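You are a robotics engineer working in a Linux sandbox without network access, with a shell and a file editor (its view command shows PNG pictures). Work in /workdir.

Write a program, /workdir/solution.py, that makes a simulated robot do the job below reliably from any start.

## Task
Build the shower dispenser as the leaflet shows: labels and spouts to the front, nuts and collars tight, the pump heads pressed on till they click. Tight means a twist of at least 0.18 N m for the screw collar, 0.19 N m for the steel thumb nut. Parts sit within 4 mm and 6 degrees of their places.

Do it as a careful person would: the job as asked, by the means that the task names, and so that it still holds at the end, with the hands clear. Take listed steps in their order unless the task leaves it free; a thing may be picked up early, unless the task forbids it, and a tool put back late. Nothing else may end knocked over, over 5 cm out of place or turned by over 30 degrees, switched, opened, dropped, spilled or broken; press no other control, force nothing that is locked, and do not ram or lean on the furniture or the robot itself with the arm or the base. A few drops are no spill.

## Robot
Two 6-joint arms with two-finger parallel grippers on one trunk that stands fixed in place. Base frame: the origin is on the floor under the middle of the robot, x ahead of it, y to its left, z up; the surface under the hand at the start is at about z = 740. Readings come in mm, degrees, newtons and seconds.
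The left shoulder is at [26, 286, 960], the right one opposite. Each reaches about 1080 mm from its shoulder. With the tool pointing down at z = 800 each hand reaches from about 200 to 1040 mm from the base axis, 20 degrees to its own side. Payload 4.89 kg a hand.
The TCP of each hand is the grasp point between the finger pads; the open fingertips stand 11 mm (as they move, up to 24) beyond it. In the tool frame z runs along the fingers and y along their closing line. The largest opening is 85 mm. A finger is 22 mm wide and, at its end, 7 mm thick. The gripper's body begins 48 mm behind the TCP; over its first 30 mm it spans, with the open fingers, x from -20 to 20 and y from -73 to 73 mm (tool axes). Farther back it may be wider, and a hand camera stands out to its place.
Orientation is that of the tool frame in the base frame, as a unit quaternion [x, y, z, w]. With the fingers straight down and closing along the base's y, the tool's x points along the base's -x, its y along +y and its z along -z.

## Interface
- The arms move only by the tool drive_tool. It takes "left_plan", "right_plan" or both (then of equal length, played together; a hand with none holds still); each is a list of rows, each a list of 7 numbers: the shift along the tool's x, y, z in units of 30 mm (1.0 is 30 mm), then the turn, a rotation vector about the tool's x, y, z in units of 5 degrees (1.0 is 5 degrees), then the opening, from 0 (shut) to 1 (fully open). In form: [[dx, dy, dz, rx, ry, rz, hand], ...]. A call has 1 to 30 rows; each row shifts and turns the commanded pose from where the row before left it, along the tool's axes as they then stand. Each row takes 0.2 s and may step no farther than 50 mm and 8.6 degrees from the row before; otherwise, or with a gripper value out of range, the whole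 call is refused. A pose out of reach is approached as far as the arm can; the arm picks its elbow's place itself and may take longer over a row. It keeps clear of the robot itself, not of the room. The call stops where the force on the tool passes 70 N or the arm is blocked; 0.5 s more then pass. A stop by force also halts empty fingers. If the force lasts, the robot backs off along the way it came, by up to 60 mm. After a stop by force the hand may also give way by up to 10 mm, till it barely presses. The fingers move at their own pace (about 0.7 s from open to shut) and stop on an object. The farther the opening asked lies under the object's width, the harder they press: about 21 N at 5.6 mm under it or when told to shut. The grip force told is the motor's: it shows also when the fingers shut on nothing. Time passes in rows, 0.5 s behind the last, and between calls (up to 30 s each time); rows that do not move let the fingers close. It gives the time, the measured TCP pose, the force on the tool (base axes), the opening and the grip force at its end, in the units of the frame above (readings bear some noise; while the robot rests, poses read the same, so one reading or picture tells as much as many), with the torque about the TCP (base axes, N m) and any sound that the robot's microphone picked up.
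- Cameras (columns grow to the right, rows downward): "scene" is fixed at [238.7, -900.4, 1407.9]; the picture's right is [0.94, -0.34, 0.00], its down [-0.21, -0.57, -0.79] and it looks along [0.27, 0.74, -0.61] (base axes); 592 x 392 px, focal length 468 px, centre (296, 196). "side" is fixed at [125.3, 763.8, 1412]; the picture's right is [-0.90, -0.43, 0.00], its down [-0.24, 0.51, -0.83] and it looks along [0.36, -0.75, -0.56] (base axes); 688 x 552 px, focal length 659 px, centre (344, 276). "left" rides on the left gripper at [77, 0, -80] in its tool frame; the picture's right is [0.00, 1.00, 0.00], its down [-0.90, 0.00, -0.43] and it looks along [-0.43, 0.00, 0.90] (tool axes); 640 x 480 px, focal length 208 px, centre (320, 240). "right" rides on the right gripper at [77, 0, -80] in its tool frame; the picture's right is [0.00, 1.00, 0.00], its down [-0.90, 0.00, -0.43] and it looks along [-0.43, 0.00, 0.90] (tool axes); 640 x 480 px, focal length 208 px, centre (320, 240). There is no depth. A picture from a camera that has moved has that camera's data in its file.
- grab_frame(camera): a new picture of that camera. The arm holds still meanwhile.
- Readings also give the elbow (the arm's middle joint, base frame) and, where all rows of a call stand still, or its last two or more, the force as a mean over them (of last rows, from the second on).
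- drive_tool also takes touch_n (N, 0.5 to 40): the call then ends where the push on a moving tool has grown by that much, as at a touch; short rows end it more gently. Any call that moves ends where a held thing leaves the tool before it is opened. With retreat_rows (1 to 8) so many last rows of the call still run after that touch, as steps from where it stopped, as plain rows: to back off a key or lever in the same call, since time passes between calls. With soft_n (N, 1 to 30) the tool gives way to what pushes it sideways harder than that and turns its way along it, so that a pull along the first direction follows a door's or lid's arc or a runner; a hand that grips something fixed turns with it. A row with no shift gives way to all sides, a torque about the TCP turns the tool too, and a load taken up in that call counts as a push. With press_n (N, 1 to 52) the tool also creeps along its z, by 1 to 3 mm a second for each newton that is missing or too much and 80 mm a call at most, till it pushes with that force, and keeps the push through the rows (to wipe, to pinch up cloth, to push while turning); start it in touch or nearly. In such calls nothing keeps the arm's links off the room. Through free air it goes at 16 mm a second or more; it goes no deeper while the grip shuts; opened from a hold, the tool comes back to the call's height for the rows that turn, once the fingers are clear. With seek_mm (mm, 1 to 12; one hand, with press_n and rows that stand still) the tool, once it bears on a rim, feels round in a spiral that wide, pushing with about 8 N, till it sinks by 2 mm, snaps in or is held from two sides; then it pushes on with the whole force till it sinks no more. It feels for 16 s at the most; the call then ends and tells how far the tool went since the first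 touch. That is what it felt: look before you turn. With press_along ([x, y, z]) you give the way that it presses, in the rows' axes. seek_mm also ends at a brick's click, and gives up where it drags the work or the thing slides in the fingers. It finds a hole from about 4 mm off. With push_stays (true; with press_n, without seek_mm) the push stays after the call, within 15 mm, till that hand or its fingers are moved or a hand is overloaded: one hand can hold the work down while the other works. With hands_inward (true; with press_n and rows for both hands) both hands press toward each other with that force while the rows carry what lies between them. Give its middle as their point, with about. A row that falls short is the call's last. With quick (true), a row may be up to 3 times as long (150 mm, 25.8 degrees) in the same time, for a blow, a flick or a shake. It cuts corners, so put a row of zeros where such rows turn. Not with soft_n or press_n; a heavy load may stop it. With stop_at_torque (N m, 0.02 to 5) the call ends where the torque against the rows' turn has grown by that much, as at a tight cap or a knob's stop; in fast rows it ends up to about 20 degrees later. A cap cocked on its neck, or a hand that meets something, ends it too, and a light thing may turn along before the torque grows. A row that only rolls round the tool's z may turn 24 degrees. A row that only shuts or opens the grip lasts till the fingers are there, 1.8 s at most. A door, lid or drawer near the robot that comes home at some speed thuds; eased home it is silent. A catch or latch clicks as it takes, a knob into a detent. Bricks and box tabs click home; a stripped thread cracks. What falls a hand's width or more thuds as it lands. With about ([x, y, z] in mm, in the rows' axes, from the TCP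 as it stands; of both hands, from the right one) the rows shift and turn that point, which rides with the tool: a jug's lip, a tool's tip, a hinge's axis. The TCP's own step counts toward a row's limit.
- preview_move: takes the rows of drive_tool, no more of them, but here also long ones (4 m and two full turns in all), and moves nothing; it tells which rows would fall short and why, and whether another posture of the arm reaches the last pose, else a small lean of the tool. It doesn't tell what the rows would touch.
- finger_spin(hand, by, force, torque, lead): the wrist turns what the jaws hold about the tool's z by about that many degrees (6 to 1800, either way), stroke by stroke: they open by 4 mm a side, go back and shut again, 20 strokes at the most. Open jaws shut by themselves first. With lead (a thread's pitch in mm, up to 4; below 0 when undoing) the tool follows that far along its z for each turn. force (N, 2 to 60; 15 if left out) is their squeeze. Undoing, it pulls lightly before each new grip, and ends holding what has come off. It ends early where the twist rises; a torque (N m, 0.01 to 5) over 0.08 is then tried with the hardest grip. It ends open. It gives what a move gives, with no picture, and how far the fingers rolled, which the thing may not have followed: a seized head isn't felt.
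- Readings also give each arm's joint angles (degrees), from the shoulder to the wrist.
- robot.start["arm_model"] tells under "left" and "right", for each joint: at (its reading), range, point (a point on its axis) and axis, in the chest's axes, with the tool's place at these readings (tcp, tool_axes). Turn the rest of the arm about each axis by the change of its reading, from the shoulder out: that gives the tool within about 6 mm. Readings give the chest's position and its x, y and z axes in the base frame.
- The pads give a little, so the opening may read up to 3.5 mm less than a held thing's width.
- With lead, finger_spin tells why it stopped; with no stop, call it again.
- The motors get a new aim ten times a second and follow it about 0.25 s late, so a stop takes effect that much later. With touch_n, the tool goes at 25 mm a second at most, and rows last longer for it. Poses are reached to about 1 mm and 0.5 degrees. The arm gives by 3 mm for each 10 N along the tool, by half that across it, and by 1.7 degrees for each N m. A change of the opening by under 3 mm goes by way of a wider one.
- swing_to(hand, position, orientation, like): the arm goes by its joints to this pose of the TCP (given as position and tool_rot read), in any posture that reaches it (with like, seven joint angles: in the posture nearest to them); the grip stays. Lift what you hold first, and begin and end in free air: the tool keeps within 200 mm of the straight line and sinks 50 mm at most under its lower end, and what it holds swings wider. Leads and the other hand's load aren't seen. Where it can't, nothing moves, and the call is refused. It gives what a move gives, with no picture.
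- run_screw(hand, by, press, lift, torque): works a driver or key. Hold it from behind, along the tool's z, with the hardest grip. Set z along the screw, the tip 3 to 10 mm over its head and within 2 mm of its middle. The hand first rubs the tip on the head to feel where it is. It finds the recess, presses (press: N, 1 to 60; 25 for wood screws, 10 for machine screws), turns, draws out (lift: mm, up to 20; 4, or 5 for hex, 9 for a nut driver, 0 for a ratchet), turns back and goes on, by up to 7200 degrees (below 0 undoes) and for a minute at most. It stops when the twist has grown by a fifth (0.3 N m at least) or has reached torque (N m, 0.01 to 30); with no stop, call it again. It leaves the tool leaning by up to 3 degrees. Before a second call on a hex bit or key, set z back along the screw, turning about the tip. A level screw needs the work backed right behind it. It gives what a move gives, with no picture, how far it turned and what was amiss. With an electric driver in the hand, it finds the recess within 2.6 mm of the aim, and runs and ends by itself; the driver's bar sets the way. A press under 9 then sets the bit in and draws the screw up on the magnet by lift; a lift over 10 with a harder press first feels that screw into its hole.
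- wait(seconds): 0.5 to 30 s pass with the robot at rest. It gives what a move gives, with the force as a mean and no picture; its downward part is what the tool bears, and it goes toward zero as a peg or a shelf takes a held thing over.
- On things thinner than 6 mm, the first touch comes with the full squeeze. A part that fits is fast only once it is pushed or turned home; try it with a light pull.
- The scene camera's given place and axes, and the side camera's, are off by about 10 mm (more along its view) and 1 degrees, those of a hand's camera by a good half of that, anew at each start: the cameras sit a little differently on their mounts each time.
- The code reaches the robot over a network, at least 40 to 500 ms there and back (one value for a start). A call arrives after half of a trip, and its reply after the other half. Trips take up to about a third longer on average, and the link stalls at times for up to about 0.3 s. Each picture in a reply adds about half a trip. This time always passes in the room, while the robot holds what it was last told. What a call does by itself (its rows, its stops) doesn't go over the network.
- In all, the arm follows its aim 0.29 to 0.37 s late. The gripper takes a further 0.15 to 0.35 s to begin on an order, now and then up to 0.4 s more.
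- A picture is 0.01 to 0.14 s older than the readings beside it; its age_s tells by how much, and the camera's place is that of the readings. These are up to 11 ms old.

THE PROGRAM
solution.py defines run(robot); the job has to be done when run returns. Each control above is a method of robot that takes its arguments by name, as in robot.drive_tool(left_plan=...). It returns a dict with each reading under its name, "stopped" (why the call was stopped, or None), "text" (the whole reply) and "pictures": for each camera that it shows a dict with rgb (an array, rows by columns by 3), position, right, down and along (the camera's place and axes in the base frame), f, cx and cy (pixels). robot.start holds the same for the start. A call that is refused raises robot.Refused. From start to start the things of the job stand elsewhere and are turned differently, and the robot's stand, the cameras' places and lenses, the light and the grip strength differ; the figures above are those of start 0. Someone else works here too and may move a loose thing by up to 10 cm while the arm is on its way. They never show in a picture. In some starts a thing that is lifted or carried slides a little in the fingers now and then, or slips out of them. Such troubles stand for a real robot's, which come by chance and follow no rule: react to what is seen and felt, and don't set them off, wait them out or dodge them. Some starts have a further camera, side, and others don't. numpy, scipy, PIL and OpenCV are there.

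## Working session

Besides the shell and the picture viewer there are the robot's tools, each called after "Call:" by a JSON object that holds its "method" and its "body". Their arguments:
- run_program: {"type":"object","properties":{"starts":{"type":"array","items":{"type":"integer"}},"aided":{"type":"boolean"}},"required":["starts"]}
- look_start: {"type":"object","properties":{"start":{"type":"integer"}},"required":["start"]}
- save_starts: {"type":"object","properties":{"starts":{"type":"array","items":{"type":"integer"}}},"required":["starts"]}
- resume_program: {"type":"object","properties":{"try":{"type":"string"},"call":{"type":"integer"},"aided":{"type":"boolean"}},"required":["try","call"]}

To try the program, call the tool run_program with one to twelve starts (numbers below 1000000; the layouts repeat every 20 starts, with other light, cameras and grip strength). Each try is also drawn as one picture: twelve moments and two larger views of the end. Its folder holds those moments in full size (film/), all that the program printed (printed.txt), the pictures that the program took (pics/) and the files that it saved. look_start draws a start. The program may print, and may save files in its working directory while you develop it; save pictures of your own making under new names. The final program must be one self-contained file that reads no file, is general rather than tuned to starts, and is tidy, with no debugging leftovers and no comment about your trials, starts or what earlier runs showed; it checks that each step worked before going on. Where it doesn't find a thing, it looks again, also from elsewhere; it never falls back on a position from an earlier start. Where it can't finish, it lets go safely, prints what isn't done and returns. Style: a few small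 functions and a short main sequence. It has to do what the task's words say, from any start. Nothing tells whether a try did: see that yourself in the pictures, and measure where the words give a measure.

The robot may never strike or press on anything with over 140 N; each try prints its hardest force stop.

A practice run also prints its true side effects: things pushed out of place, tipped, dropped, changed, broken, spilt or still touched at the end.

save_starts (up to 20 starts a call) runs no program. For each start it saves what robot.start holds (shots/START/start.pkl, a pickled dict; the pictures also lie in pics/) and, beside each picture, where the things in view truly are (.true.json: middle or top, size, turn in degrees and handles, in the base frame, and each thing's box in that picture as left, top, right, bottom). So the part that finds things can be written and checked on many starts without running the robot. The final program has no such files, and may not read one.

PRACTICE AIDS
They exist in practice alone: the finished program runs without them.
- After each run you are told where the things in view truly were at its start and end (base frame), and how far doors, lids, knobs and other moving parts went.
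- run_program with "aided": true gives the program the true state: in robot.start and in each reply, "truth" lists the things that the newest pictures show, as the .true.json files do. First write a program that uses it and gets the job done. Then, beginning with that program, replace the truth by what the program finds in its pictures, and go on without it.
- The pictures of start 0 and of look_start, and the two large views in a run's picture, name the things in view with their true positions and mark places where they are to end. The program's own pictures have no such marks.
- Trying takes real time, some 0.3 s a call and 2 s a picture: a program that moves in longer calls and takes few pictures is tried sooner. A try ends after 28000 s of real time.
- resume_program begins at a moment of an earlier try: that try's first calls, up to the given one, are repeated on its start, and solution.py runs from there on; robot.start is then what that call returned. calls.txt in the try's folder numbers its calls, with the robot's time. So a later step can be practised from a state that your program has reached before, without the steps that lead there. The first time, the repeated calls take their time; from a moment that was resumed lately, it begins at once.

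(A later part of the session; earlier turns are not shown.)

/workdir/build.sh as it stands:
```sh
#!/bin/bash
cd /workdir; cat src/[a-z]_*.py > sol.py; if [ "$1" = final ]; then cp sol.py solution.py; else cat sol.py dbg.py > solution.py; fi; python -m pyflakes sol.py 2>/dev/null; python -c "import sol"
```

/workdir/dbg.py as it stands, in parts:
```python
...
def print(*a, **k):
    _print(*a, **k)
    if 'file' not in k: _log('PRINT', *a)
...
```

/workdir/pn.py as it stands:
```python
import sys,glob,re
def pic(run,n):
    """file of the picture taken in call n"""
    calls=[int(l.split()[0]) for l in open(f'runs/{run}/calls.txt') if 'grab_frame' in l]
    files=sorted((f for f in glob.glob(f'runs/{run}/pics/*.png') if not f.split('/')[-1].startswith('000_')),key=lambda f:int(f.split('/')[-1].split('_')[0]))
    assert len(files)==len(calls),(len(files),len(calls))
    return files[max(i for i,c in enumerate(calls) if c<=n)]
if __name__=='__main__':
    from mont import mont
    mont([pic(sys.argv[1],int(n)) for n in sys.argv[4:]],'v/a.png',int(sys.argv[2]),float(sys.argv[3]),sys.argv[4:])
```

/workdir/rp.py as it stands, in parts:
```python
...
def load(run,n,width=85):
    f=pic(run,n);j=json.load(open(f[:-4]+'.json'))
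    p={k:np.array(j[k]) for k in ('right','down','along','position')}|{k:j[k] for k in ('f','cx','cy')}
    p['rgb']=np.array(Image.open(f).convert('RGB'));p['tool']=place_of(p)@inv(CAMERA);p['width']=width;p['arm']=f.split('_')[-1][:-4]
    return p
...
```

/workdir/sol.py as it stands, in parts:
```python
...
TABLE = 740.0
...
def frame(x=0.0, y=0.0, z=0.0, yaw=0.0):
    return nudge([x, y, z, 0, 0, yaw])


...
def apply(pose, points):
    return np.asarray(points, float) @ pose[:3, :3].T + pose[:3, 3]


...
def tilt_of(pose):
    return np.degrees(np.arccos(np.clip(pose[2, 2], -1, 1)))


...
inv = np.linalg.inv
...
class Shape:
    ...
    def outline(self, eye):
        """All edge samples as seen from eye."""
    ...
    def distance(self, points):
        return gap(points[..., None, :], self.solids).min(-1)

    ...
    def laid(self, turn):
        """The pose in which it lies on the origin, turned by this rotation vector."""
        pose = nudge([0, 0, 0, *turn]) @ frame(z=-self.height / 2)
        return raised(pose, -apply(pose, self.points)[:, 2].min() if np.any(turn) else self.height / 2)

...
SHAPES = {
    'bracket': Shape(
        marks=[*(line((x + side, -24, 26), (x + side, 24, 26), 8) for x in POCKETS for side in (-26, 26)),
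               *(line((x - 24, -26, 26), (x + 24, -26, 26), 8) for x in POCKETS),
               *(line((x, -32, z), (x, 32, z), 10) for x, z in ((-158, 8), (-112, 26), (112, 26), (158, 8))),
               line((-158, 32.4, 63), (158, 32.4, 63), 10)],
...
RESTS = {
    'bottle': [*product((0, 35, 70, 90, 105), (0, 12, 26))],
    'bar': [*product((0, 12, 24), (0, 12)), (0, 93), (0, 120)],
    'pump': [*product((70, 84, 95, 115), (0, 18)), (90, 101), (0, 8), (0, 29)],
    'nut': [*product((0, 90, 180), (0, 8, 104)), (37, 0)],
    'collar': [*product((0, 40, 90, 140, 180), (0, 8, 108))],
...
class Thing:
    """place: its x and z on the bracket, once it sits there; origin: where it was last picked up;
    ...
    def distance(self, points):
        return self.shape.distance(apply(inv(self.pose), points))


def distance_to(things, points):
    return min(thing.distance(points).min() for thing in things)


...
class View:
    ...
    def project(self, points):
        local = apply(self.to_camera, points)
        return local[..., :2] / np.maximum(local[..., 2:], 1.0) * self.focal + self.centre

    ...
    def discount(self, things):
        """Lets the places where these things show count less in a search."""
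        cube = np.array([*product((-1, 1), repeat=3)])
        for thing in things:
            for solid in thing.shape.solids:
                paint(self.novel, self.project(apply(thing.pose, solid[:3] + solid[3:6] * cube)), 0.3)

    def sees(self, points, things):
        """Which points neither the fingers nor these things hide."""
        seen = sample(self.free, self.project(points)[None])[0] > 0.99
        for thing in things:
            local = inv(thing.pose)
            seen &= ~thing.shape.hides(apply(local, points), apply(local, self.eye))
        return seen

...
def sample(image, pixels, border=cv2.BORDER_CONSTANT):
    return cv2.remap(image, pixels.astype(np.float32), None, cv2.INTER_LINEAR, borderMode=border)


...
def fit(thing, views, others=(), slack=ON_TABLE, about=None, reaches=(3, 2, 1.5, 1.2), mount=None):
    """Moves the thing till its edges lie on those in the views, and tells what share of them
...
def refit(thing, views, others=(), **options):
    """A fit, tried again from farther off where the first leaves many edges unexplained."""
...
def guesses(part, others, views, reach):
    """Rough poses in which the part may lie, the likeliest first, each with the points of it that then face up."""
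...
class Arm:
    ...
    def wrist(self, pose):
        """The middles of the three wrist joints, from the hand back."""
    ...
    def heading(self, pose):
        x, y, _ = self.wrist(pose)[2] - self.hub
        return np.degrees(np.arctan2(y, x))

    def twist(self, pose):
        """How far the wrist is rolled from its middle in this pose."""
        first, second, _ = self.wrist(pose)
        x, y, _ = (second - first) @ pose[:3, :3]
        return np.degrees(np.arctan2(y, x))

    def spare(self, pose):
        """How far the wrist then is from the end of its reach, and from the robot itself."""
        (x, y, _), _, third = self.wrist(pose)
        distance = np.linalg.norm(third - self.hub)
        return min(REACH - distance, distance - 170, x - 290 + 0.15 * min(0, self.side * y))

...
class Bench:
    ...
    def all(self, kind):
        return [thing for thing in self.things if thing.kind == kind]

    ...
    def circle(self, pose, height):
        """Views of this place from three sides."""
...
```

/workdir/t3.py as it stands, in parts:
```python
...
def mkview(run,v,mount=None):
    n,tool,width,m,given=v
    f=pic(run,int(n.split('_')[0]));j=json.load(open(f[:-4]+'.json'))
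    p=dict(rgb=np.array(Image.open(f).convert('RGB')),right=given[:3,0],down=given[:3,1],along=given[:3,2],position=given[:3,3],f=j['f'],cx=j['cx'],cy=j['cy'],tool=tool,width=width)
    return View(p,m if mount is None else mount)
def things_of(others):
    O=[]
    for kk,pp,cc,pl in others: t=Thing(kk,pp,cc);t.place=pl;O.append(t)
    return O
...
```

```bash
cd /workdir; echo == 416; awk '/#256\] grasp right/{n++} n>=1' runs/037_start416/log.txt | cut -c1-330 | head -22; echo == 415; awk '/DROP pump/{n++} n>=1' runs/037_start415/log.txt | grep -v touch_n| cut -c1-240 | head -24; echo == 410;  awk '/DROP nut/{n++} n>=1' runs/037_start410/log.txt | grep -v "touch_n': 5\|spot_assembly\|spot head\|spot bottle\|recover\|find" | cut -c1-200 | head -56
```

```text
== 416
[510 #256] grasp right (-5.4,0.0,65.9 y-0.0 t126.0) w50 hand (509.4,-274.5,770.3 y-44.6 t143.5) twist -30
[514 #258] spot bottle r12 True sc 0.43 q 0.79 (464.2,-228.4,765.5 y-45.2 t90.5) err[-0.2, -0.3, 0.0] Tyaw 45.0 Ttilt 90
[519 #260]     r  {'touch_n': 8} [511.6, -274.3, 771.7] F [0.2, 0.5, 0.4] w 62.0 
[524 #264]     r  {'touch_n': 20} [510.9, -275.5, 779.7] F [0.1, 0.1, -0.9] w 49.8 
[525 #265] set_down (503.9,-330.0,740.0 y-60.0 t0.0) hand (501.5,-325.6,806.5 y-59.9 t125.7) twist -72
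[529 #267] regard bottle slid 7.7 sc 0 q 0.87 w 49.8 in hand [-19.8, 0.2, -1.7] lean x-49.2 y0.6 turn -0.4 (502.0,-328.2,787.9 y-59.6 t5.1) err[1.2, -2.0, -1.0] Tyaw 30.0 Ttilt 1
[536 #275] regard bottle slid 0.1 sc 0 q 0.76 w 49.8 in hand [-19.8, 0.2, -1.7] lean x-49.2 y0.5 turn -0.3 (503.9,-329.5,764.0 y-59.9 t0.0) err[1.2, -1.6, -0.8] Tyaw 30.0 Ttilt 5
[538 #276]     r  {'touch_n': 5} [499.5, -323.1, 818.3] F [0.3, -0.1, -1.0] w 49.8 
[540 #277]     r  {'touch_n': 5} [499.4, -322.3, 808.1] F [-1.0, 0.3, 1.8] w 49.8 stopped in row 4 (right hand): TOUCH
[540 #277] offer bottle rests 1.4 off 0.1
[542 #279]     r  {} [499.2, -322.6, 809.4] F [-0.8, -0.3, 0.0] w 84.6 right hand out of reach, approached as far as the arm can: row 1 (row 1: the arm would meet the robot's body; short by 12.0 mm and 0.0 degrees)
[542 #279] PRINT Trouble: the right arm fell short: None.
[542 #279] recover 
[544 #281]     r  {} [499.2, -322.6, 809.4] F [-0.1, 0.0, 0.1] w 84.6 right hand out of reach, approached as far as the arm can: row 1 (row 1: the arm would meet the robot's body; short by 14.0 mm and 0.0 degrees)
[544 #281] find bottle
[545 #282]     r  {} [499.2, -322.6, 809.5] F [-0.5, -0.6, 1.3] w 84.6 right hand out of reach, approached as far as the arm can: row 1 (row 1: the arm would meet the robot's body; short by 43.0 mm and 0.0 degrees)
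[545 #282] PRINT Trouble: the right arm fell short: None.
[545 #282] recover 
[547 #284]     r  {} [499.2, -322.6, 809.5] F [1.0, 0.3, 0.1] w 84.6 right hand out of reach, approached as far as the arm can: row 1 (row 1: the arm would meet the robot's body; short by 14.0 mm and 0.0 degrees)
[547 #284] find bottle
[548 #285]     r  {} [499.2, -322.6, 809.5] F [-0.1, 0.2, 0.3] w 84.6 right hand out of reach, approached as far as the arm can: row 1 (row 1: the arm would meet the robot's body; short by 43.0 mm and 0.0 degrees)
[548 #285] PRINT Trouble: the right arm fell short: None.
== 415
[1006 #444] DROP pump (602.7,-37.0,922.4 y-69.1 t0.6)
[1006 #444] PRINT Trouble: the pump was let fall.
[1006 #444] recover 
[1006 #444] find pump
[1016 #450] identify pump 150 q 0.36 (750.5,-6.0,737.6 y-79.5 t78.1)  err[-10.1, 33.5, 1.1] Tyaw 19.0 Ttilt 84
[1040 #457] identify pump 30 q 0.59 (788.6,-155.5,742.1 y108.6 t83.8)  err[-0.4, 0.1, -0.3] Tyaw 19.0 Ttilt 84
[1062 #465] identify pump 150 q 0.17 (367.9,115.7,739.1 y-98.5 t89.8)  err[-221.1, 21.7, -90.8] Tyaw -62.0 Ttilt 0
[1084 #472] identify pump 150 q 0.62 (788.7,-156.2,742.8 y107.4 t85.1)  err[-0.3, -0.4, -0.9] Tyaw 19.0 Ttilt 84
[1106 #478] identify pump 30 q 0.62 (788.5,-155.7,742.1 y106.9 t83.6)  err[-0.4, -0.1, -0.2] Tyaw 19.0 Ttilt 84
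[1131 #486] identify pump 150 q 0.32 (331.9,-144.1,773.5 y-46.8 t95.8)  err[-225.9, 171.8, -41.6] Tyaw -90.0 Ttilt 0
[1154 #493] identify pump 30 q 0.23 (316.7,-150.3,728.8 y-38.2 t77.4)  err[-236.3, 172.4, -67.0] Tyaw -90.0 Ttilt 0
[1178 #501] identify pump 150 q 0.38 (815.9,-142.6,814.7 y-81.9 t115.5)  err[52.9, -98.8, 39.6] Tyaw 19.0 Ttilt 84
[1203 #508] identify pump 30 q 0.42 (831.1,-259.8,812.7 y98.0 t113.6)  err[52.5, -106.7, 39.4] Tyaw 19.0 Ttilt 84
[1227 #517] identify pump 150 q 0.19 (371.6,50.4,745.8 y98.8 t94.3)  err[-217.7, 76.2, -88.8] Tyaw -62.0 Ttilt 0
[1249 #524] identify pump 150 q 0.45 (923.0,173.3,740.5 y-88.8 t63.1)  err[152.9, 217.2, 19.0] Tyaw 19.0 Ttilt 84
[1276 #532] PRINT Trouble: the left arm fell short: None.
[1276 #532] recover 
[1276 #532] find pump
[1296 #543] identify pump 150 q 0.34 (1058.5,-29.3,809.9 y101.1 t140.1)  err[306.7, 102.6, 14.4] Tyaw 19.0 Ttilt 84
[1324 #554] identify pump 30 q 0.41 (1133.9,-11.1,761.6 y-168.1 t110.1)  err[307.0, 75.4, -8.3] Tyaw 19.0 Ttilt 84
[1348 #563] identify pump 150 q 0.63 (788.7,-156.2,743.0 y107.3 t85.3)  err[-0.2, -0.4, -1.1] Tyaw 19.0 Ttilt 84
[1369 #569] identify pump 30 q 0.59 (788.8,-155.7,742.2 y107.3 t84.0)  err[-0.1, -0.0, -0.5] Tyaw 19.0 Ttilt 84
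[1396 #579] identify pump 150 q 0.26 (883.9,174.8,746.8 y-176.3 t92.8)  err[52.4, 268.9, -5.1] Tyaw 19.0 Ttilt 84
[1426 #589] identify pump 30 q 0.32 (891.1,175.3,828.0 y177.1 t120.7)  err[68.1, 277.2, 48.0] Tyaw 19.0 Ttilt 84
== 410
[574 #351] DROP nut (682.0,147.3,889.3 y-112.4 t0.6)
[574 #351] PRINT Trouble: the nut was let fall.
[586 #359] identify nut 150 q 0.75 (703.2,135.6,736.8 y-45.8 t8.1)  err[-1.1, 0.8, -3.2] Tyaw 138.0 Ttilt 180
[606 #365] identify nut 30 q 0.72 (706.8,133.2,739.5 y74.5 t13.6)  err[0.2, -0.4, -0.7] Tyaw 138.0 Ttilt 180
[618 #367] spot nut r12 True sc 0.41 q 0.75 (706.7,133.5,739.5 y74.5 t13.6) err[0.1, -0.1, -0.7] Tyaw 138.0 Ttilt 180
[618 #367] relay 
[618 #367] grasp left (11.0,-7.2,30.4 y-30.0 t144.0) w24 hand (709.4,144.0,770.7 y43.8 t148.9) twist 40
[624 #370] spot nut r12 True sc 0.5 q 0.43 (706.8,134.4,739.5 y74.5 t13.6) err[0.3, 0.9, -0.7] Tyaw 138.0 Ttilt 180
[628 #373]     l  {'touch_n': 8} [709.1, 144.1, 770.5] F [-1.4, -0.4, 0.1] w 36.2 
[632 #376] PRINT Trouble: the fingers have missed the nut.
[649 #384] identify nut 150 q 0.77 (700.6,126.9,736.2 y19.3 t1.2)  err[-0.4, 0.1, -3.8] Tyaw 121.0 Ttilt 180
[668 #390] identify nut 30 q 0.77 (699.7,127.9,737.1 y53.6 t4.5)  err[-0.8, 0.6, -2.9] Tyaw 121.0 Ttilt 180
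[678 #392] spot nut r12 True sc 0.44 q 0.89 (700.0,127.8,740.0 y55.4 t0.0) err[-1.0, 0.8, 0.0] Tyaw 121.0 Ttilt 180
[678 #392] relay 
[678 #392] grasp left (5.5,9.5,26.5 y-120.0 t144.0) w24 hand (695.3,137.6,766.5 y-64.6 t144.0) twist -57
[686 #395] spot nut r12 True sc 0.26 q 0.66 (698.8,132.1,740.0 y56.0 t0.0) err[-2.2, 5.1, 0.0] Tyaw 121.0 Ttilt 180
[689 #398]     l  {'touch_n': 8} [695.3, 143.7, 767.3] F [-0.7, 0.2, -0.2] w 35.9 
[694 #402] PRINT Trouble: the fingers have missed the nut.
[709 #410] identify nut 150 q 0.79 (709.7,115.2,739.5 y151.9 t11.6)  err[0.4, -0.1, -0.6] Tyaw 92.0 Ttilt 180
[728 #416] identify nut 30 q 0.73 (710.5,116.9,739.7 y-123.3 t15.2)  err[0.8, 0.3, -0.6] Tyaw 92.0 Ttilt 180
[738 #418] spot nut r12 True sc 0.33 q 0.9 (710.8,117.0,739.7 y-123.7 t15.2) err[1.1, 0.4, -0.6] Tyaw 92.0 Ttilt 180
[738 #418] relay 
[738 #418] grasp left (-6.1,-3.0,31.7 y30.0 t162.0) w24 hand (703.5,121.3,771.0 y-93.4 t161.0) twist -83
[745 #421] spot nut r12 True sc 0.33 q 0.5 (709.7,118.9,739.7 y-123.6 t15.2) err[-0.0, 2.3, -0.6] Tyaw 92.0 Ttilt 180
[748 #423]     l  {'touch_n': 8} [704.0, 123.9, 772.4] F [-0.8, 0.0, -0.1] w 36.1 
[753 #428]     l  {'touch_n': 20} [702.0, 123.0, 780.5] F [0.0, -0.1, 0.7] w 18.1 
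[754 #429] set_down (523.6,120.0,740.0 y-45.0 t0.0) hand (517.7,122.6,771.9 y-14.9 t161.8) twist 4
[760 #433] regard nut slid 0.0 sc 0 q 0.17 w 18.1 in hand [-4.3, -1.0, 7.5] lean x-17.9 y0.1 turn 30.1 (521.9,120.2,786.3 y-44.9 t0.7) err[-5.1, -1.7, 0.3] Tyaw -178.0 Ttilt 170
[767 #441] regard nut slid 0.0 sc 0 q 0.20 w 18.1 in hand [-4.3, -1.0, 7.5] lean x-17.9 y0.1 turn 30.1 (523.9,121.5,761.9 y-45.3 t0.7) err[-5.1, -1.5, 0.9] Tyaw -179.0 Ttilt 170
[770 #443] offer nut rests 2.1 off 1.3
[787 #453] spot nut r12 True sc 0.49 q 0.85 (526.8,120.2,740.0 y-44.6 t0.0) err[-1.2, 0.2, 0.0] Tyaw -179.0 Ttilt 180
[787 #453] grasp right (0.0,0.0,26.1 y90.0 t180.0) w24 hand (526.8,120.2,766.1 y45.4 t180.0) twist 7
[790 #455] spot nut r12 True sc 0.46 q 0.82 (526.1,118.8,740.0 y-46.7 t0.0) err[-1.9, -1.2, 0.0] Tyaw -179.0 Ttilt 180
[793 #457]     r  {'touch_n': 8} [527.7, 120.8, 765.9] F [-0.7, -0.1, 0.4] w 44.5 
[798 #461]     r  {'touch_n': 20} [526.5, 118.3, 775.9] F [1.1, -0.1, -0.8] w 24.8 
[805 #469] regard nut slid 0.0 sc 0 q 0.46 w 24.8 in hand [0.9, 0.2, -0.8] lean x-0.1 y0.1 turn 90.3 (680.8,74.0,887.5 y-58.3 t0.7) err[-2.2, -1.0, 0.5] Tyaw 170.0 Ttilt 180
[812 #477] regard nut slid 0.0 sc 0 q 0.50 w 24.8 in hand [0.9, 0.2, -4.6] lean x-0.1 y0.1 turn 90.3 (681.4,74.2,866.0 y-58.3 t0.5) err[-2.5, -1.8, 4.0] Tyaw 170.0 Ttilt 180
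[819 #479]     r  {'press_n': 6, 'seek_mm': 3, 'press_along': [0.00495072271353991, -0.0027352942940721313, 0.9999840041269357]} [679.9, 75.1, 867.2] F [-0.7, -0.2, 0.9] w 24.8 the right tool went sin
[820 #480] offer nut rests 4.8 off 2.3
[878 #488]     r finger_spin {'hand': 'right', 'force': 15, 'by': 1800, 'torque': 0.3, 'lead': 1} [681.1, 74.8, 876.2] F [0.1, 0.5, 0.3] w 13.4 fingers rolled: 510.0 | strokes: 4 | stopped: the grip s
[942 #489]     r finger_spin {'hand': 'right', 'force': 15, 'by': 1800, 'torque': 0.3, 'lead': 1} [681.3, 76.3, 876.8] F [0.9, -0.4, -0.9] w 21.5 fingers rolled: 1080.0 | strokes: 7
[971 #490]     r finger_spin {'hand': 'right', 'force': 15, 'by': 1800, 'torque': 0.3, 'lead': 1} [681.5, 75.8, 881.2] F [-0.9, 1.0, 1.3] w 0.0 fingers rolled: 180.0 | strokes: 2 | stopped: the grip s
[973 #491]     r finger_spin {'hand': 'right', 'force': 15, 'by': 1650.0, 'torque': 0.3, 'lead': 1} [681.6, 75.8, 881.2] F [0.0, -0.6, 0.6] w 0.0 fingers rolled: 0.0 | strokes: 0 | stopped: the jaws a
[975 #492]     r finger_spin {'hand': 'right', 'force': 15, 'by': 1650.0, 'torque': 0.3, 'lead': 1} [681.6, 75.8, 881.2] F [-0.4, -0.5, 0.2] w 0.0 fingers rolled: 0.0 | strokes: 0 | stopped: the jaws 
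[978 #493]     r finger_spin {'hand': 'right', 'force': 15, 'by': 1650.0, 'torque': 0.3, 'lead': 1} [681.6, 75.8, 881.2] F [-0.3, 0.3, 0.4] w 0.0 fingers rolled: 0.0 | strokes: 0 | stopped: the jaws a
[980 #494]     r finger_spin {'hand': 'right', 'force': 15, 'by': -1800, 'torque': 0.6, 'lead': -1} [681.6, 75.8, 881.2] F [0.0, 0.4, 0.6] w 0.0 fingers rolled: 0.0 | strokes: 0 | stopped: the jaws ar
[982 #495]     r finger_spin {'hand': 'right', 'force': 15, 'by': -1800, 'torque': 0.6, 'lead': -1} [681.6, 75.8, 881.2] F [0.3, 0.1, 0.6] w 0.0 fingers rolled: 0.0 | strokes: 0 | stopped: the jaws ar
[984 #496]     r finger_spin {'hand': 'right', 'force': 15, 'by': -1800, 'torque': 0.6, 'lead': -1} [681.6, 75.8, 881.2] F [0.4, 0.9, -0.7] w 0.0 fingers rolled: 0.0 | strokes: 0 | stopped: the jaws a
[986 #497]     r finger_spin {'hand': 'right', 'force': 15, 'by': -1800, 'torque': 0.6, 'lead': -1} [681.6, 75.8, 881.2] F [0.0, 0.5, -0.3] w 0.0 fingers rolled: 0.0 | strokes: 0 | stopped: the jaws a
[986 #497] PRINT Trouble: the nut has not run home on its thread.
[1007 #509] identify nut 150 q 0.50 (685.4,75.4,840.1 y-6.7 t19.1)  err[1.2, -0.2, -1.3] Tyaw -141.0 Ttilt 180
[1027 #515] identify nut 30 q 0.50 (685.5,78.8,842.4 y13.3 t25.8)  err[1.2, 0.9, 0.7] Tyaw -141.0 Ttilt 180
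[1055 #525] identify nut 150 q 0.58 (682.9,75.9,857.0 y19.3 t175.7)  err[0.4, 0.2, 2.0] Tyaw -141.0 Ttilt 180
[1083 #535] identify nut 30 q 0.49 (685.7,78.4,841.9 y88.4 t24.2)  err[1.3, 0.9, 0.2] Tyaw -141.0 Ttilt 180
[1107 #544] identify nut 150 q 0.54 (480.8,-0.4,753.8 y-89.4 t98.3)  err[-201.2, -83.3, -95.2] Tyaw -141.0 Ttilt 180
[1128 #550] identify nut 30 q 0.39 (479.7,-1.6,758.4 y-90.9 t99.0)  err[-202.4, -84.5, -90.7] Tyaw -141.0 Ttilt 180
```

```bash
cd /workdir; export OMP_NUM_THREADS=1 OPENBLAS_NUM_THREADS=1; ./build.sh final; cp solution_036.py solution.py; grep -c identify runs/037*/log.txt; cat > t12.py <<'E'
# cache all trials of identify calls with features
from t3 import *
def truth_of(k,truth,others,colour):
    T=[t for t in truth if [x for x in ('bracket','bottle','bar','nut','collar','head','pump','leaflet','') if x in t['name']][0]==k and (k!='bottle' or colour in t['name'])]
    known=[apply(o.pose,[0,-11.7*(k=='head'),o.shape.height/2]) for o in others if o.kind==k]
    return [t for t in T if all(np.linalg.norm(c-t['centre'])>12 for c in known)]
def trials(part,others,views,reach):
    out=[]
    def judge(pose,face):
        trial=Thing(part.kind,pose,part.colour)
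        share=refit(trial,views,others,slack=(8,8,8,10,10,10),about=trial.middle)
        face,points=apply(trial.pose,face),apply(trial.pose,part.shape.points)
        novel=np.mean([sample(view.novel,view.project(face)[None]) for view in views])
        seen=[view.sees(points,[trial,*others]).mean() for view in views]
        seen2=[view.sees(points,others).mean() for view in views]
        d=np.min([o.distance(points) for o in others],0)
        f=dict(share=share,novel=novel,seen=seen,seen2=seen2,low=points[:,2].min()-TABLE,d=d.min(),inside=(d<-1.5).mean(),face=distance_to(others,face),pose=trial.pose,start=pose)
        out.append(f)
        return share*(0.75+0.25*novel)*np.interp(min(f['low'],f['d']),(6,25),(1,.5))*(f['face']>.5)*np.interp(np.mean(seen2),(.2,.6),(.4,1))*(f['low']>-8),trial.pose
    for view in views: view.discount(others)
    rough=guesses(part,others,views,reach)
    best=max([(0.0,part.pose),*(judge(p,f) for p,f in rough[:45])],key=itemgetter(0))
    for (pose,face),turn in product(rough,(0,90)):
        own,middle=(apply(way,[0,0,part.shape.height/2]) for way in (pose,best[1]))
        if best[0]<0.65 and np.linalg.norm(own-middle)<15: best=max(best,judge(frame(*middle[:2],0,turn)@frame(*-own[:2])@pose,face),key=itemgetter(0))
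    return out
if __name__=='__main__':
  for run in sys.argv[1:]:
    R=[];cnt={}
    for n,k,c,p0,p,q,others,opt,views,truth in pickle.load(open(f'runs/{run}/snaps.pkl','rb')):
        if 'identify' not in opt: continue
        cnt[k]=cnt.get(k,0)+1
        if cnt[k]>(10 if k in('nut','head') else 4): continue
        O=things_of(others);t=Thing(k,p0,c)
        R.append((run,n,k,opt['identify'],p0,truth_of(k,truth,O,c),trials(t,O,[mkview(run,v) for v in views],opt['identify'])))
    pickle.dump(R,open(f'v/id_{run}.pkl','wb'))
E
(time python t12.py 037_start410 037_start411 037_start412 037_start413 037_start419 &  python t12.py 037_start414 037_start415 037_start416 037_start417; wait) > v/o1.txt 2>&1 &
python - <<'E'
from sol import *
import pickle
class R: start={f'{a}_{k}':v for a in('left','right') for k,v in(('position',[500,0,1000]),('tool_rot',[0,1,0,0]),('gripper_width',85))}|{'text':''}
b=Bench(R);arm=b.arms[0]
S=pickle.load(open('runs/037_start416/snaps.pkl','rb'))
for s in S[-3:]:
    tool=s[8][0][1];print(s[0],tool.round(2),[w.round() for w in arm.wrist(tool)],arm.spare(tool),arm.twist(tool),arm.heading(tool))
E
grep -h "out of reach" runs/03[57]*/log.txt | cut -c1-230 | grep -v "499.2"
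```

```text
runs/037_start410/log.txt:98
runs/037_start411/log.txt:14
runs/037_start412/log.txt:18
runs/037_start413/log.txt:27
runs/037_start414/log.txt:4
runs/037_start415/log.txt:111
runs/037_start416/log.txt:8
runs/037_start417/log.txt:129
runs/037_start418/log.txt:0
runs/037_start419/log.txt:24
263 [[-5.7000e-01  7.1000e-01 -4.2000e-01  5.1078e+02]
 [ 5.7000e-01  7.0000e-01  4.2000e-01 -2.7539e+02]
 [ 5.9000e-01 -0.0000e+00 -8.1000e-01  7.7018e+02]
 [ 0.0000e+00  0.0000e+00  0.0000e+00  1.0000e+00]] [array([ 612., -376.,  966.]), array([ 527., -362., 1017.]), array([ 505., -494., 1017.])] 284.55622143303816 -30.16862517770164 -9.496145532377236
267 [[-3.0000e-01  8.7000e-01  4.0000e-01  5.0147e+02]
 [ 5.0000e-01  5.0000e-01 -7.0000e-01 -3.2514e+02]
 [-8.1000e-01 -1.0000e-02 -5.8000e-01  8.5518e+02]
 [ 0.0000e+00  0.0000e+00  0.0000e+00  1.0000e+00]] [array([ 404., -155.,  997.]), array([ 313., -187.,  973.]), array([ 358., -313.,  973.])] 114.285264668791 -72.77194273767711 19.674996601906837
275 [[-2.5000e-01  8.7000e-01  4.3000e-01  4.9994e+02]
 [ 4.5000e-01  5.0000e-01 -7.4000e-01 -3.2205e+02]
 [-8.6000e-01  1.0000e-02 -5.2000e-01  8.3075e+02]
 [ 0.0000e+00  0.0000e+00  0.0000e+00  1.0000e+00]] [array([ 396., -143.,  956.]), array([ 306., -178.,  932.]), array([ 355., -303.,  932.])] 106.42934150179019 -74.51686457979795 21.62277742624507
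```

```bash
cd /workdir; export OMP_NUM_THREADS=1 OPENBLAS_NUM_THREADS=1; sleep 420; cat v/o1.txt; ls v/id_*
```

```text
v/id_037_start410.pkl
v/id_037_start411.pkl
v/id_037_start412.pkl
v/id_037_start413.pkl
v/id_037_start414.pkl
v/id_037_start415.pkl
v/id_037_start416.pkl
v/id_037_start417.pkl
```

```bash
cd /workdir; export OMP_NUM_THREADS=1 OPENBLAS_NUM_THREADS=1; sleep 30; cat > t13.py <<'E'
import pickle,glob,sys
from sol import *
R=[r for f in sorted(glob.glob('v/id_*.pkl')) for r in pickle.load(open(f,'rb'))]
def mid(k,p): return apply(p,[0,-11.7*(k=='head'),SHAPES[k].height/2])
def right(k,p,T): return any(np.linalg.norm(mid(k,p)-t['centre'])<5 and abs(tilt_of(p)-t['tilt'])<20 for t in T)
def old(f): return f['share']*(.75+.25*f['novel'])*np.interp(min(f['low'],f['d']),(6,25),(1,.5))*(f['face']>.5)
def new(f): return old(f)*np.interp(np.mean(f['seen2']),(.3,.7),(.4,1))*np.interp(f['low'],(-6,-1.5),(.6,1))
def show(f): return f"sh {f['share']:.2f} nov {f['novel']:.2f} seen {np.round(f['seen2'],1)} low {f['low']:.1f} d {f['d']:.1f} in {f['inside']:.2f} t{tilt_of(f['pose']):.0f}"
if __name__=='__main__':
  ok=[0,0,0]
  for run,n,k,reach,p0,T,F in R:
    good=[f for f in F if right(k,f['pose'],T)];bad=[f for f in F if not right(k,f['pose'],T)]
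    g=max(good,key=new,default=None);b=max(bad,key=new,default=None);bo=max(map(old,bad),default=0)
    if g: ok[0]+=1;ok[1]+=max(map(old,good))>bo;ok[2]+=not b or new(g)>new(b)
    if b and (new(b)>(new(g)-.08 if g else .5)): print(run[-3:],n,k,reach,f'TRUE {new(g):.2f} '+show(g) if g else 'none',f'| BAD {new(b):.2f} (old {bo:.2f})',show(b))
  print(ok)
E
python t13.py
```

```text
410 359 nut 150 TRUE 0.70 sh 0.70 nov 1.00 seen [1. 1. 1.] low -0.8 d 24.8 in 0.00 t174 | BAD 0.66 (old 0.75) sh 0.71 nov 1.00 seen [1. 1. 1.] low -2.2 d 24.7 in 0.00 t17
410 365 nut 30 TRUE 0.70 sh 0.71 nov 1.00 seen [1. 1. 1.] low -1.7 d 24.6 in 0.00 t171 | BAD 0.70 (old 0.72) sh 0.72 nov 1.00 seen [1. 1. 1.] low -1.8 d 24.1 in 0.00 t14
410 384 nut 150 TRUE 0.72 sh 0.72 nov 1.00 seen [1. 1. 1.] low -0.1 d 17.7 in 0.00 t176 | BAD 0.68 (old 0.77) sh 0.74 nov 1.00 seen [1. 1. 1.] low -2.4 d 18.2 in 0.00 t14
410 390 nut 30 TRUE 0.75 sh 0.75 nov 1.00 seen [1. 1. 1.] low -0.6 d 18.1 in 0.00 t173 | BAD 0.76 (old 0.77) sh 0.77 nov 1.00 seen [1. 1. 1.] low -1.6 d 17.6 in 0.00 t12
410 410 nut 150 TRUE 0.74 sh 0.75 nov 0.98 seen [1.  1.  0.9] low -0.0 d 6.7 in 0.00 t176 | BAD 0.78 (old 0.79) sh 0.79 nov 1.00 seen [1.  1.  0.9] low -1.6 d 6.2 in 0.00 t12
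410 416 nut 30 TRUE 0.70 sh 0.73 nov 0.87 seen [1.  1.  0.6] low -0.9 d 6.3 in 0.00 t176 | BAD 0.71 (old 0.73) sh 0.73 nov 0.98 seen [1.  1.  0.6] low -1.8 d 7.0 in 0.00 t15
410 509 nut 150 TRUE 0.46 sh 0.55 nov 0.30 seen [1.  0.9 0.9] low 100.9 d -2.2 in 0.02 t166 | BAD 0.50 (old 0.50) sh 0.60 nov 0.30 seen [0.9 0.8 0.8] low 98.2 d -2.8 in 0.10 t19
410 515 nut 30 TRUE 0.45 sh 0.54 nov 0.30 seen [1.  0.9 0.9] low 101.7 d -1.0 in 0.00 t172 | BAD 0.50 (old 0.50) sh 0.61 nov 0.30 seen [0.9 0.9 0.9] low 99.9 d -1.6 in 0.02 t26
410 535 nut 30 TRUE 0.43 sh 0.52 nov 0.30 seen [1.  0.9 0.9] low 101.1 d -1.9 in 0.02 t166 | BAD 0.49 (old 0.49) sh 0.60 nov 0.30 seen [0.9 0.9 0.8] low 99.5 d -2.0 in 0.01 t24
417 788 head 30 none | BAD 0.51 (old 0.79) sh 0.72 nov 0.30 seen [0.9 0.  0.9] low 2.1 d -3.8 in 0.04 t89
417 814 head 150 none | BAD 0.51 (old 0.55) sh 0.62 nov 0.30 seen [0.7 0.7 0.7] low 1.9 d -6.7 in 0.27 t81
417 845 head 150 none | BAD 0.59 (old 0.59) sh 0.72 nov 0.30 seen [0.8 0.8 0.8] low -0.7 d -7.5 in 0.26 t88
417 851 head 30 none | BAD 0.51 (old 0.51) sh 0.62 nov 0.30 seen [0.7 0.7 0.7] low 2.3 d -7.5 in 0.26 t86
419 626 head 150 TRUE 0.58 sh 0.68 nov 0.42 seen [1.  0.8 0.9] low 101.5 d 0.2 in 0.00 t3 | BAD 0.51 (old 0.68) sh 0.82 nov 0.30 seen [0.6 0.4 0.6] low 142.5 d -1.8 in 0.13 t2
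[62, np.int64(48), np.int64(55)]
```

```bash
cd /workdir; export OMP_NUM_THREADS=1 OPENBLAS_NUM_THREADS=1; cat > t14.py <<'E'
from t3 import *
from t13 import R,right,new
run='037_start410';S={s[0]:s for s in pickle.load(open(f'runs/{run}/snaps.pkl','rb')) if 'identify' in s[7]}
rows=[]
for r,n,k,reach,p0,T,F in R:
    if r==run and n in(365,390):
        V=[mkview(run,v) for v in S[n][8]];c=T[0]['centre'] if len(T)==1 else min(T,key=lambda t:t['tilt']<90)['centre']
        t=Thing('nut',frame(c[0],c[1],740)@SHAPES['nut'].laid([0,180,0]));print(fit(t,V,things_of(S[n][6]),slack=(3,3,0,0,0,0),about=t.middle))
        u=Thing('nut',frame(c[0],c[1],740));print('upright',refit(u,V,things_of(S[n][6]),slack=(3,3,2,2,2,0),about=t.middle),u.pose[2,3],tilt_of(u.pose))
        for draw in (0,1):
          tiles=[]
          for v,s in zip(V,S[n][8]):
            img=np.array(Image.open(pic(run,int(s[0].split('_')[0]))).convert('RGB'));c=v.project(t.middle[:3,3]).round().astype(int);k=6;h=22
            tile=cv2.resize(img[c[1]-h:c[1]+h,c[0]-h:c[0]+h],None,fx=k,fy=k,interpolation=cv2.INTER_CUBIC)
            e=apply(t.pose,t.shape.outline(apply(inv(t.pose),v.eye))[:,0]);e=e[v.sees(e,[t])]
            for x in v.project(e)[:999*draw]: cv2.circle(tile,tuple(((x-c+h+.5)*k).astype(int).tolist()),1,(255,0,0),-1)
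            tiles.append(tile)
          rows.append(np.hstack(tiles))
Image.fromarray(np.vstack([np.hstack(rows[:2]),np.hstack(rows[2:])])).save('v/a.png')
E
python t14.py
```

```text
0.6528925619834711
upright 0.6902173913043478 736.957719188784 3.043358047823929
0.7106382978723405
upright 0.7569060773480663 737.0536241071196 2.339933345029387
```

View /workdir/v/a.png

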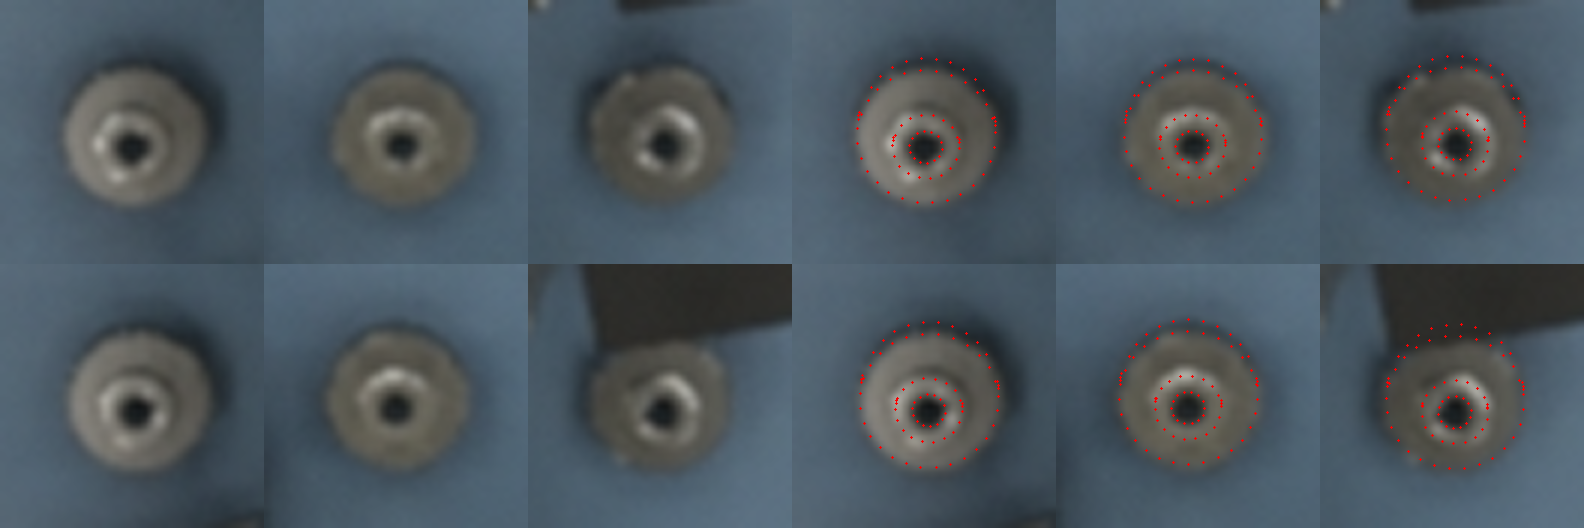

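```bash
cd /workdir; export OMP_NUM_THREADS=1 OPENBLAS_NUM_THREADS=1; cat > t15.py <<'E'
from t13 import *
def dev(f,k): return min(abs(tilt_of(f['pose'])-abs(t)) for t,_ in RESTS[k])
V={'old':lambda f,k:old(f),'new':lambda f,k:new(f),
'dev':lambda f,k:new(f)*np.interp(dev(f,k),(6,14),(1,.85)),
'dev,d':lambda f,k:new(f)*np.interp(dev(f,k)*(f['d']>3),(6,14),(1,.85)),
'evid':lambda f,k:new(f)*min(1,np.mean(f['seen'])/.55)**.5,
'evid only':lambda f,k:old(f)*min(1,np.mean(f['seen'])/.55)**.5*np.interp(f['low'],(-6,-1.5),(.6,1)),
'sunk1':lambda f,k:old(f)*np.interp(np.mean(f['seen2']),(.3,.7),(.4,1))*np.interp(f['low'],(-5,-.8),(.6,1)),
'sunk1 dev':lambda f,k:old(f)*np.interp(np.mean(f['seen2']),(.3,.7),(.4,1))*np.interp(f['low'],(-5,-1),(.6,1))*np.interp(dev(f,k),(6,14),(1,.85)),
'sunk1 dev in':lambda f,k:old(f)*np.interp(np.mean(f['seen2']),(.3,.7),(.4,1))*np.interp(f['low'],(-5,-1),(.6,1))*np.interp(dev(f,k),(6,14),(1,.85))*(1-f['inside']*(tilt_of(f['pose'])>10)),
}
for name,g in V.items():
    M=[];neg=[];pos=[]
    for run,n,k,reach,p0,T,F in R:
        good=max([g(f,k) for f in F if right(k,f['pose'],T)],default=0);bad=max([g(f,k) for f in F if not right(k,f['pose'],T)],default=0)
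        if good: M.append((round(good-bad,2),run[-3:],n,k));pos.append(good)
        else: neg.append(bad)
    print(name,sum(m[0]>0 for m in M),len(M),'neg',np.sort(neg)[-4:].round(2),'pos',np.percentile(pos,[5,25,50]).round(2),[f'{m[0]} {m[2]}{m[3]}' for m in sorted(M)[:9]])
for k in ('nut','head','bottle','pump','bar'): print(k,np.round(sorted(np.mean(max((f for f in F if right(k,f['pose'],T)),key=new)['seen']) for run,n,kk,reach,p0,T,F in R if kk==k and any(right(k,f['pose'],T) for f in F)),2))
print([(run[-3:],n,k,reach,[t['tilt'] for t in T]) for run,n,k,reach,p0,T,F in R if not any(right(k,f['pose'],T) for f in F) and any(np.linalg.norm(mid(k,p0)[:2]-t['centre'][:2])<reach and (t['tilt']>5 or t['centre'][2]>835) for t in T)])
E
python t15.py
```

```text
old 48 62 neg [0.6  0.61 0.62 0.79] pos [0.56 0.68 0.73] ['-0.27 647head', '-0.18 713head', '-0.1 626head', '-0.09 666head', '-0.08 691head', '-0.06 384nut', '-0.06 515nut', '-0.06 535nut', '-0.05 359nut']
new 55 62 neg [0.51 0.51 0.51 0.59] pos [0.56 0.68 0.73] ['-0.06 515nut', '-0.06 535nut', '-0.04 509nut', '-0.03 410nut', '-0.01 390nut', '-0.0 365nut', '-0.0 416nut', '0.03 359nut', '0.03 384nut']
dev 59 62 neg [0.48 0.51 0.51 0.59] pos [0.56 0.66 0.73] ['-0.06 535nut', '-0.04 509nut', '-0.02 515nut', '0.05 410nut', '0.06 365nut', '0.06 390nut', '0.06 626head', '0.09 384nut', '0.09 647head']
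dev,d 59 62 neg [0.51 0.51 0.51 0.59] pos [0.56 0.66 0.73] ['-0.06 515nut', '-0.06 535nut', '-0.04 509nut', '0.05 410nut', '0.06 365nut', '0.06 390nut', '0.06 626head', '0.09 384nut', '0.09 647head']
evid 59 62 neg [0.48 0.51 0.51 0.59] pos [0.47 0.59 0.69] ['-0.03 515nut', '-0.03 535nut', '-0.01 509nut', '0.01 410nut', '0.02 390nut', '0.03 365nut', '0.05 359nut', '0.05 384nut', '0.06 416nut']
evid only 58 62 neg [0.51 0.51 0.51 0.59] pos [0.51 0.59 0.69] ['-0.09 626head', '-0.03 515nut', '-0.03 535nut', '-0.01 509nut', '0.01 410nut', '0.02 390nut', '0.03 365nut', '0.05 359nut', '0.05 384nut']
sunk1 58 62 neg [0.51 0.51 0.51 0.59] pos [0.56 0.66 0.73] ['-0.06 515nut', '-0.06 535nut', '-0.04 509nut', '-0.0 365nut', '0.02 410nut', '0.04 390nut', '0.04 416nut', '0.06 626head', '0.08 359nut']
sunk1 dev 59 62 neg [0.48 0.51 0.51 0.59] pos [0.56 0.64 0.73] ['-0.06 535nut', '-0.04 509nut', '-0.02 515nut', '0.06 365nut', '0.06 626head', '0.08 410nut', '0.09 390nut', '0.09 647head', '0.09 713head']
sunk1 dev in 59 62 neg [0.43 0.44 0.45 0.49] pos [0.5  0.63 0.73] ['-0.06 535nut', '-0.02 509nut', '-0.01 515nut', '0.06 365nut', '0.06 626head', '0.08 410nut', '0.09 390nut', '0.09 647head', '0.09 713head']
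nut [0.35 0.47 0.49 0.51 0.53 0.53 0.53 0.53 0.58 0.65 0.67 0.67 0.68 0.68
 0.68 0.68 0.69 0.69]
head [0.37 0.37 0.54 0.55 0.55 0.56 0.56 0.56 0.68 0.7  0.74 0.74]
bottle [0.34 0.35 0.35 0.35 0.37 0.38 0.39 0.4  0.42 0.42 0.42 0.42 0.43 0.43
 0.6  0.61 0.64 0.64]
pump [0.52 0.57 0.7  0.7  0.7  0.74 0.75 0.75 0.76 0.77]
bar [0.8  0.8  0.83 0.84]
[('413', 230, 'bar', 150, [52]), ('413', 236, 'bar', 30, [52]), ('413', 242, 'bar', 150, [52]), ('417', 781, 'head', 150, [180]), ('417', 802, 'head', 150, [180]), ('417', 814, 'head', 150, [180])]
```

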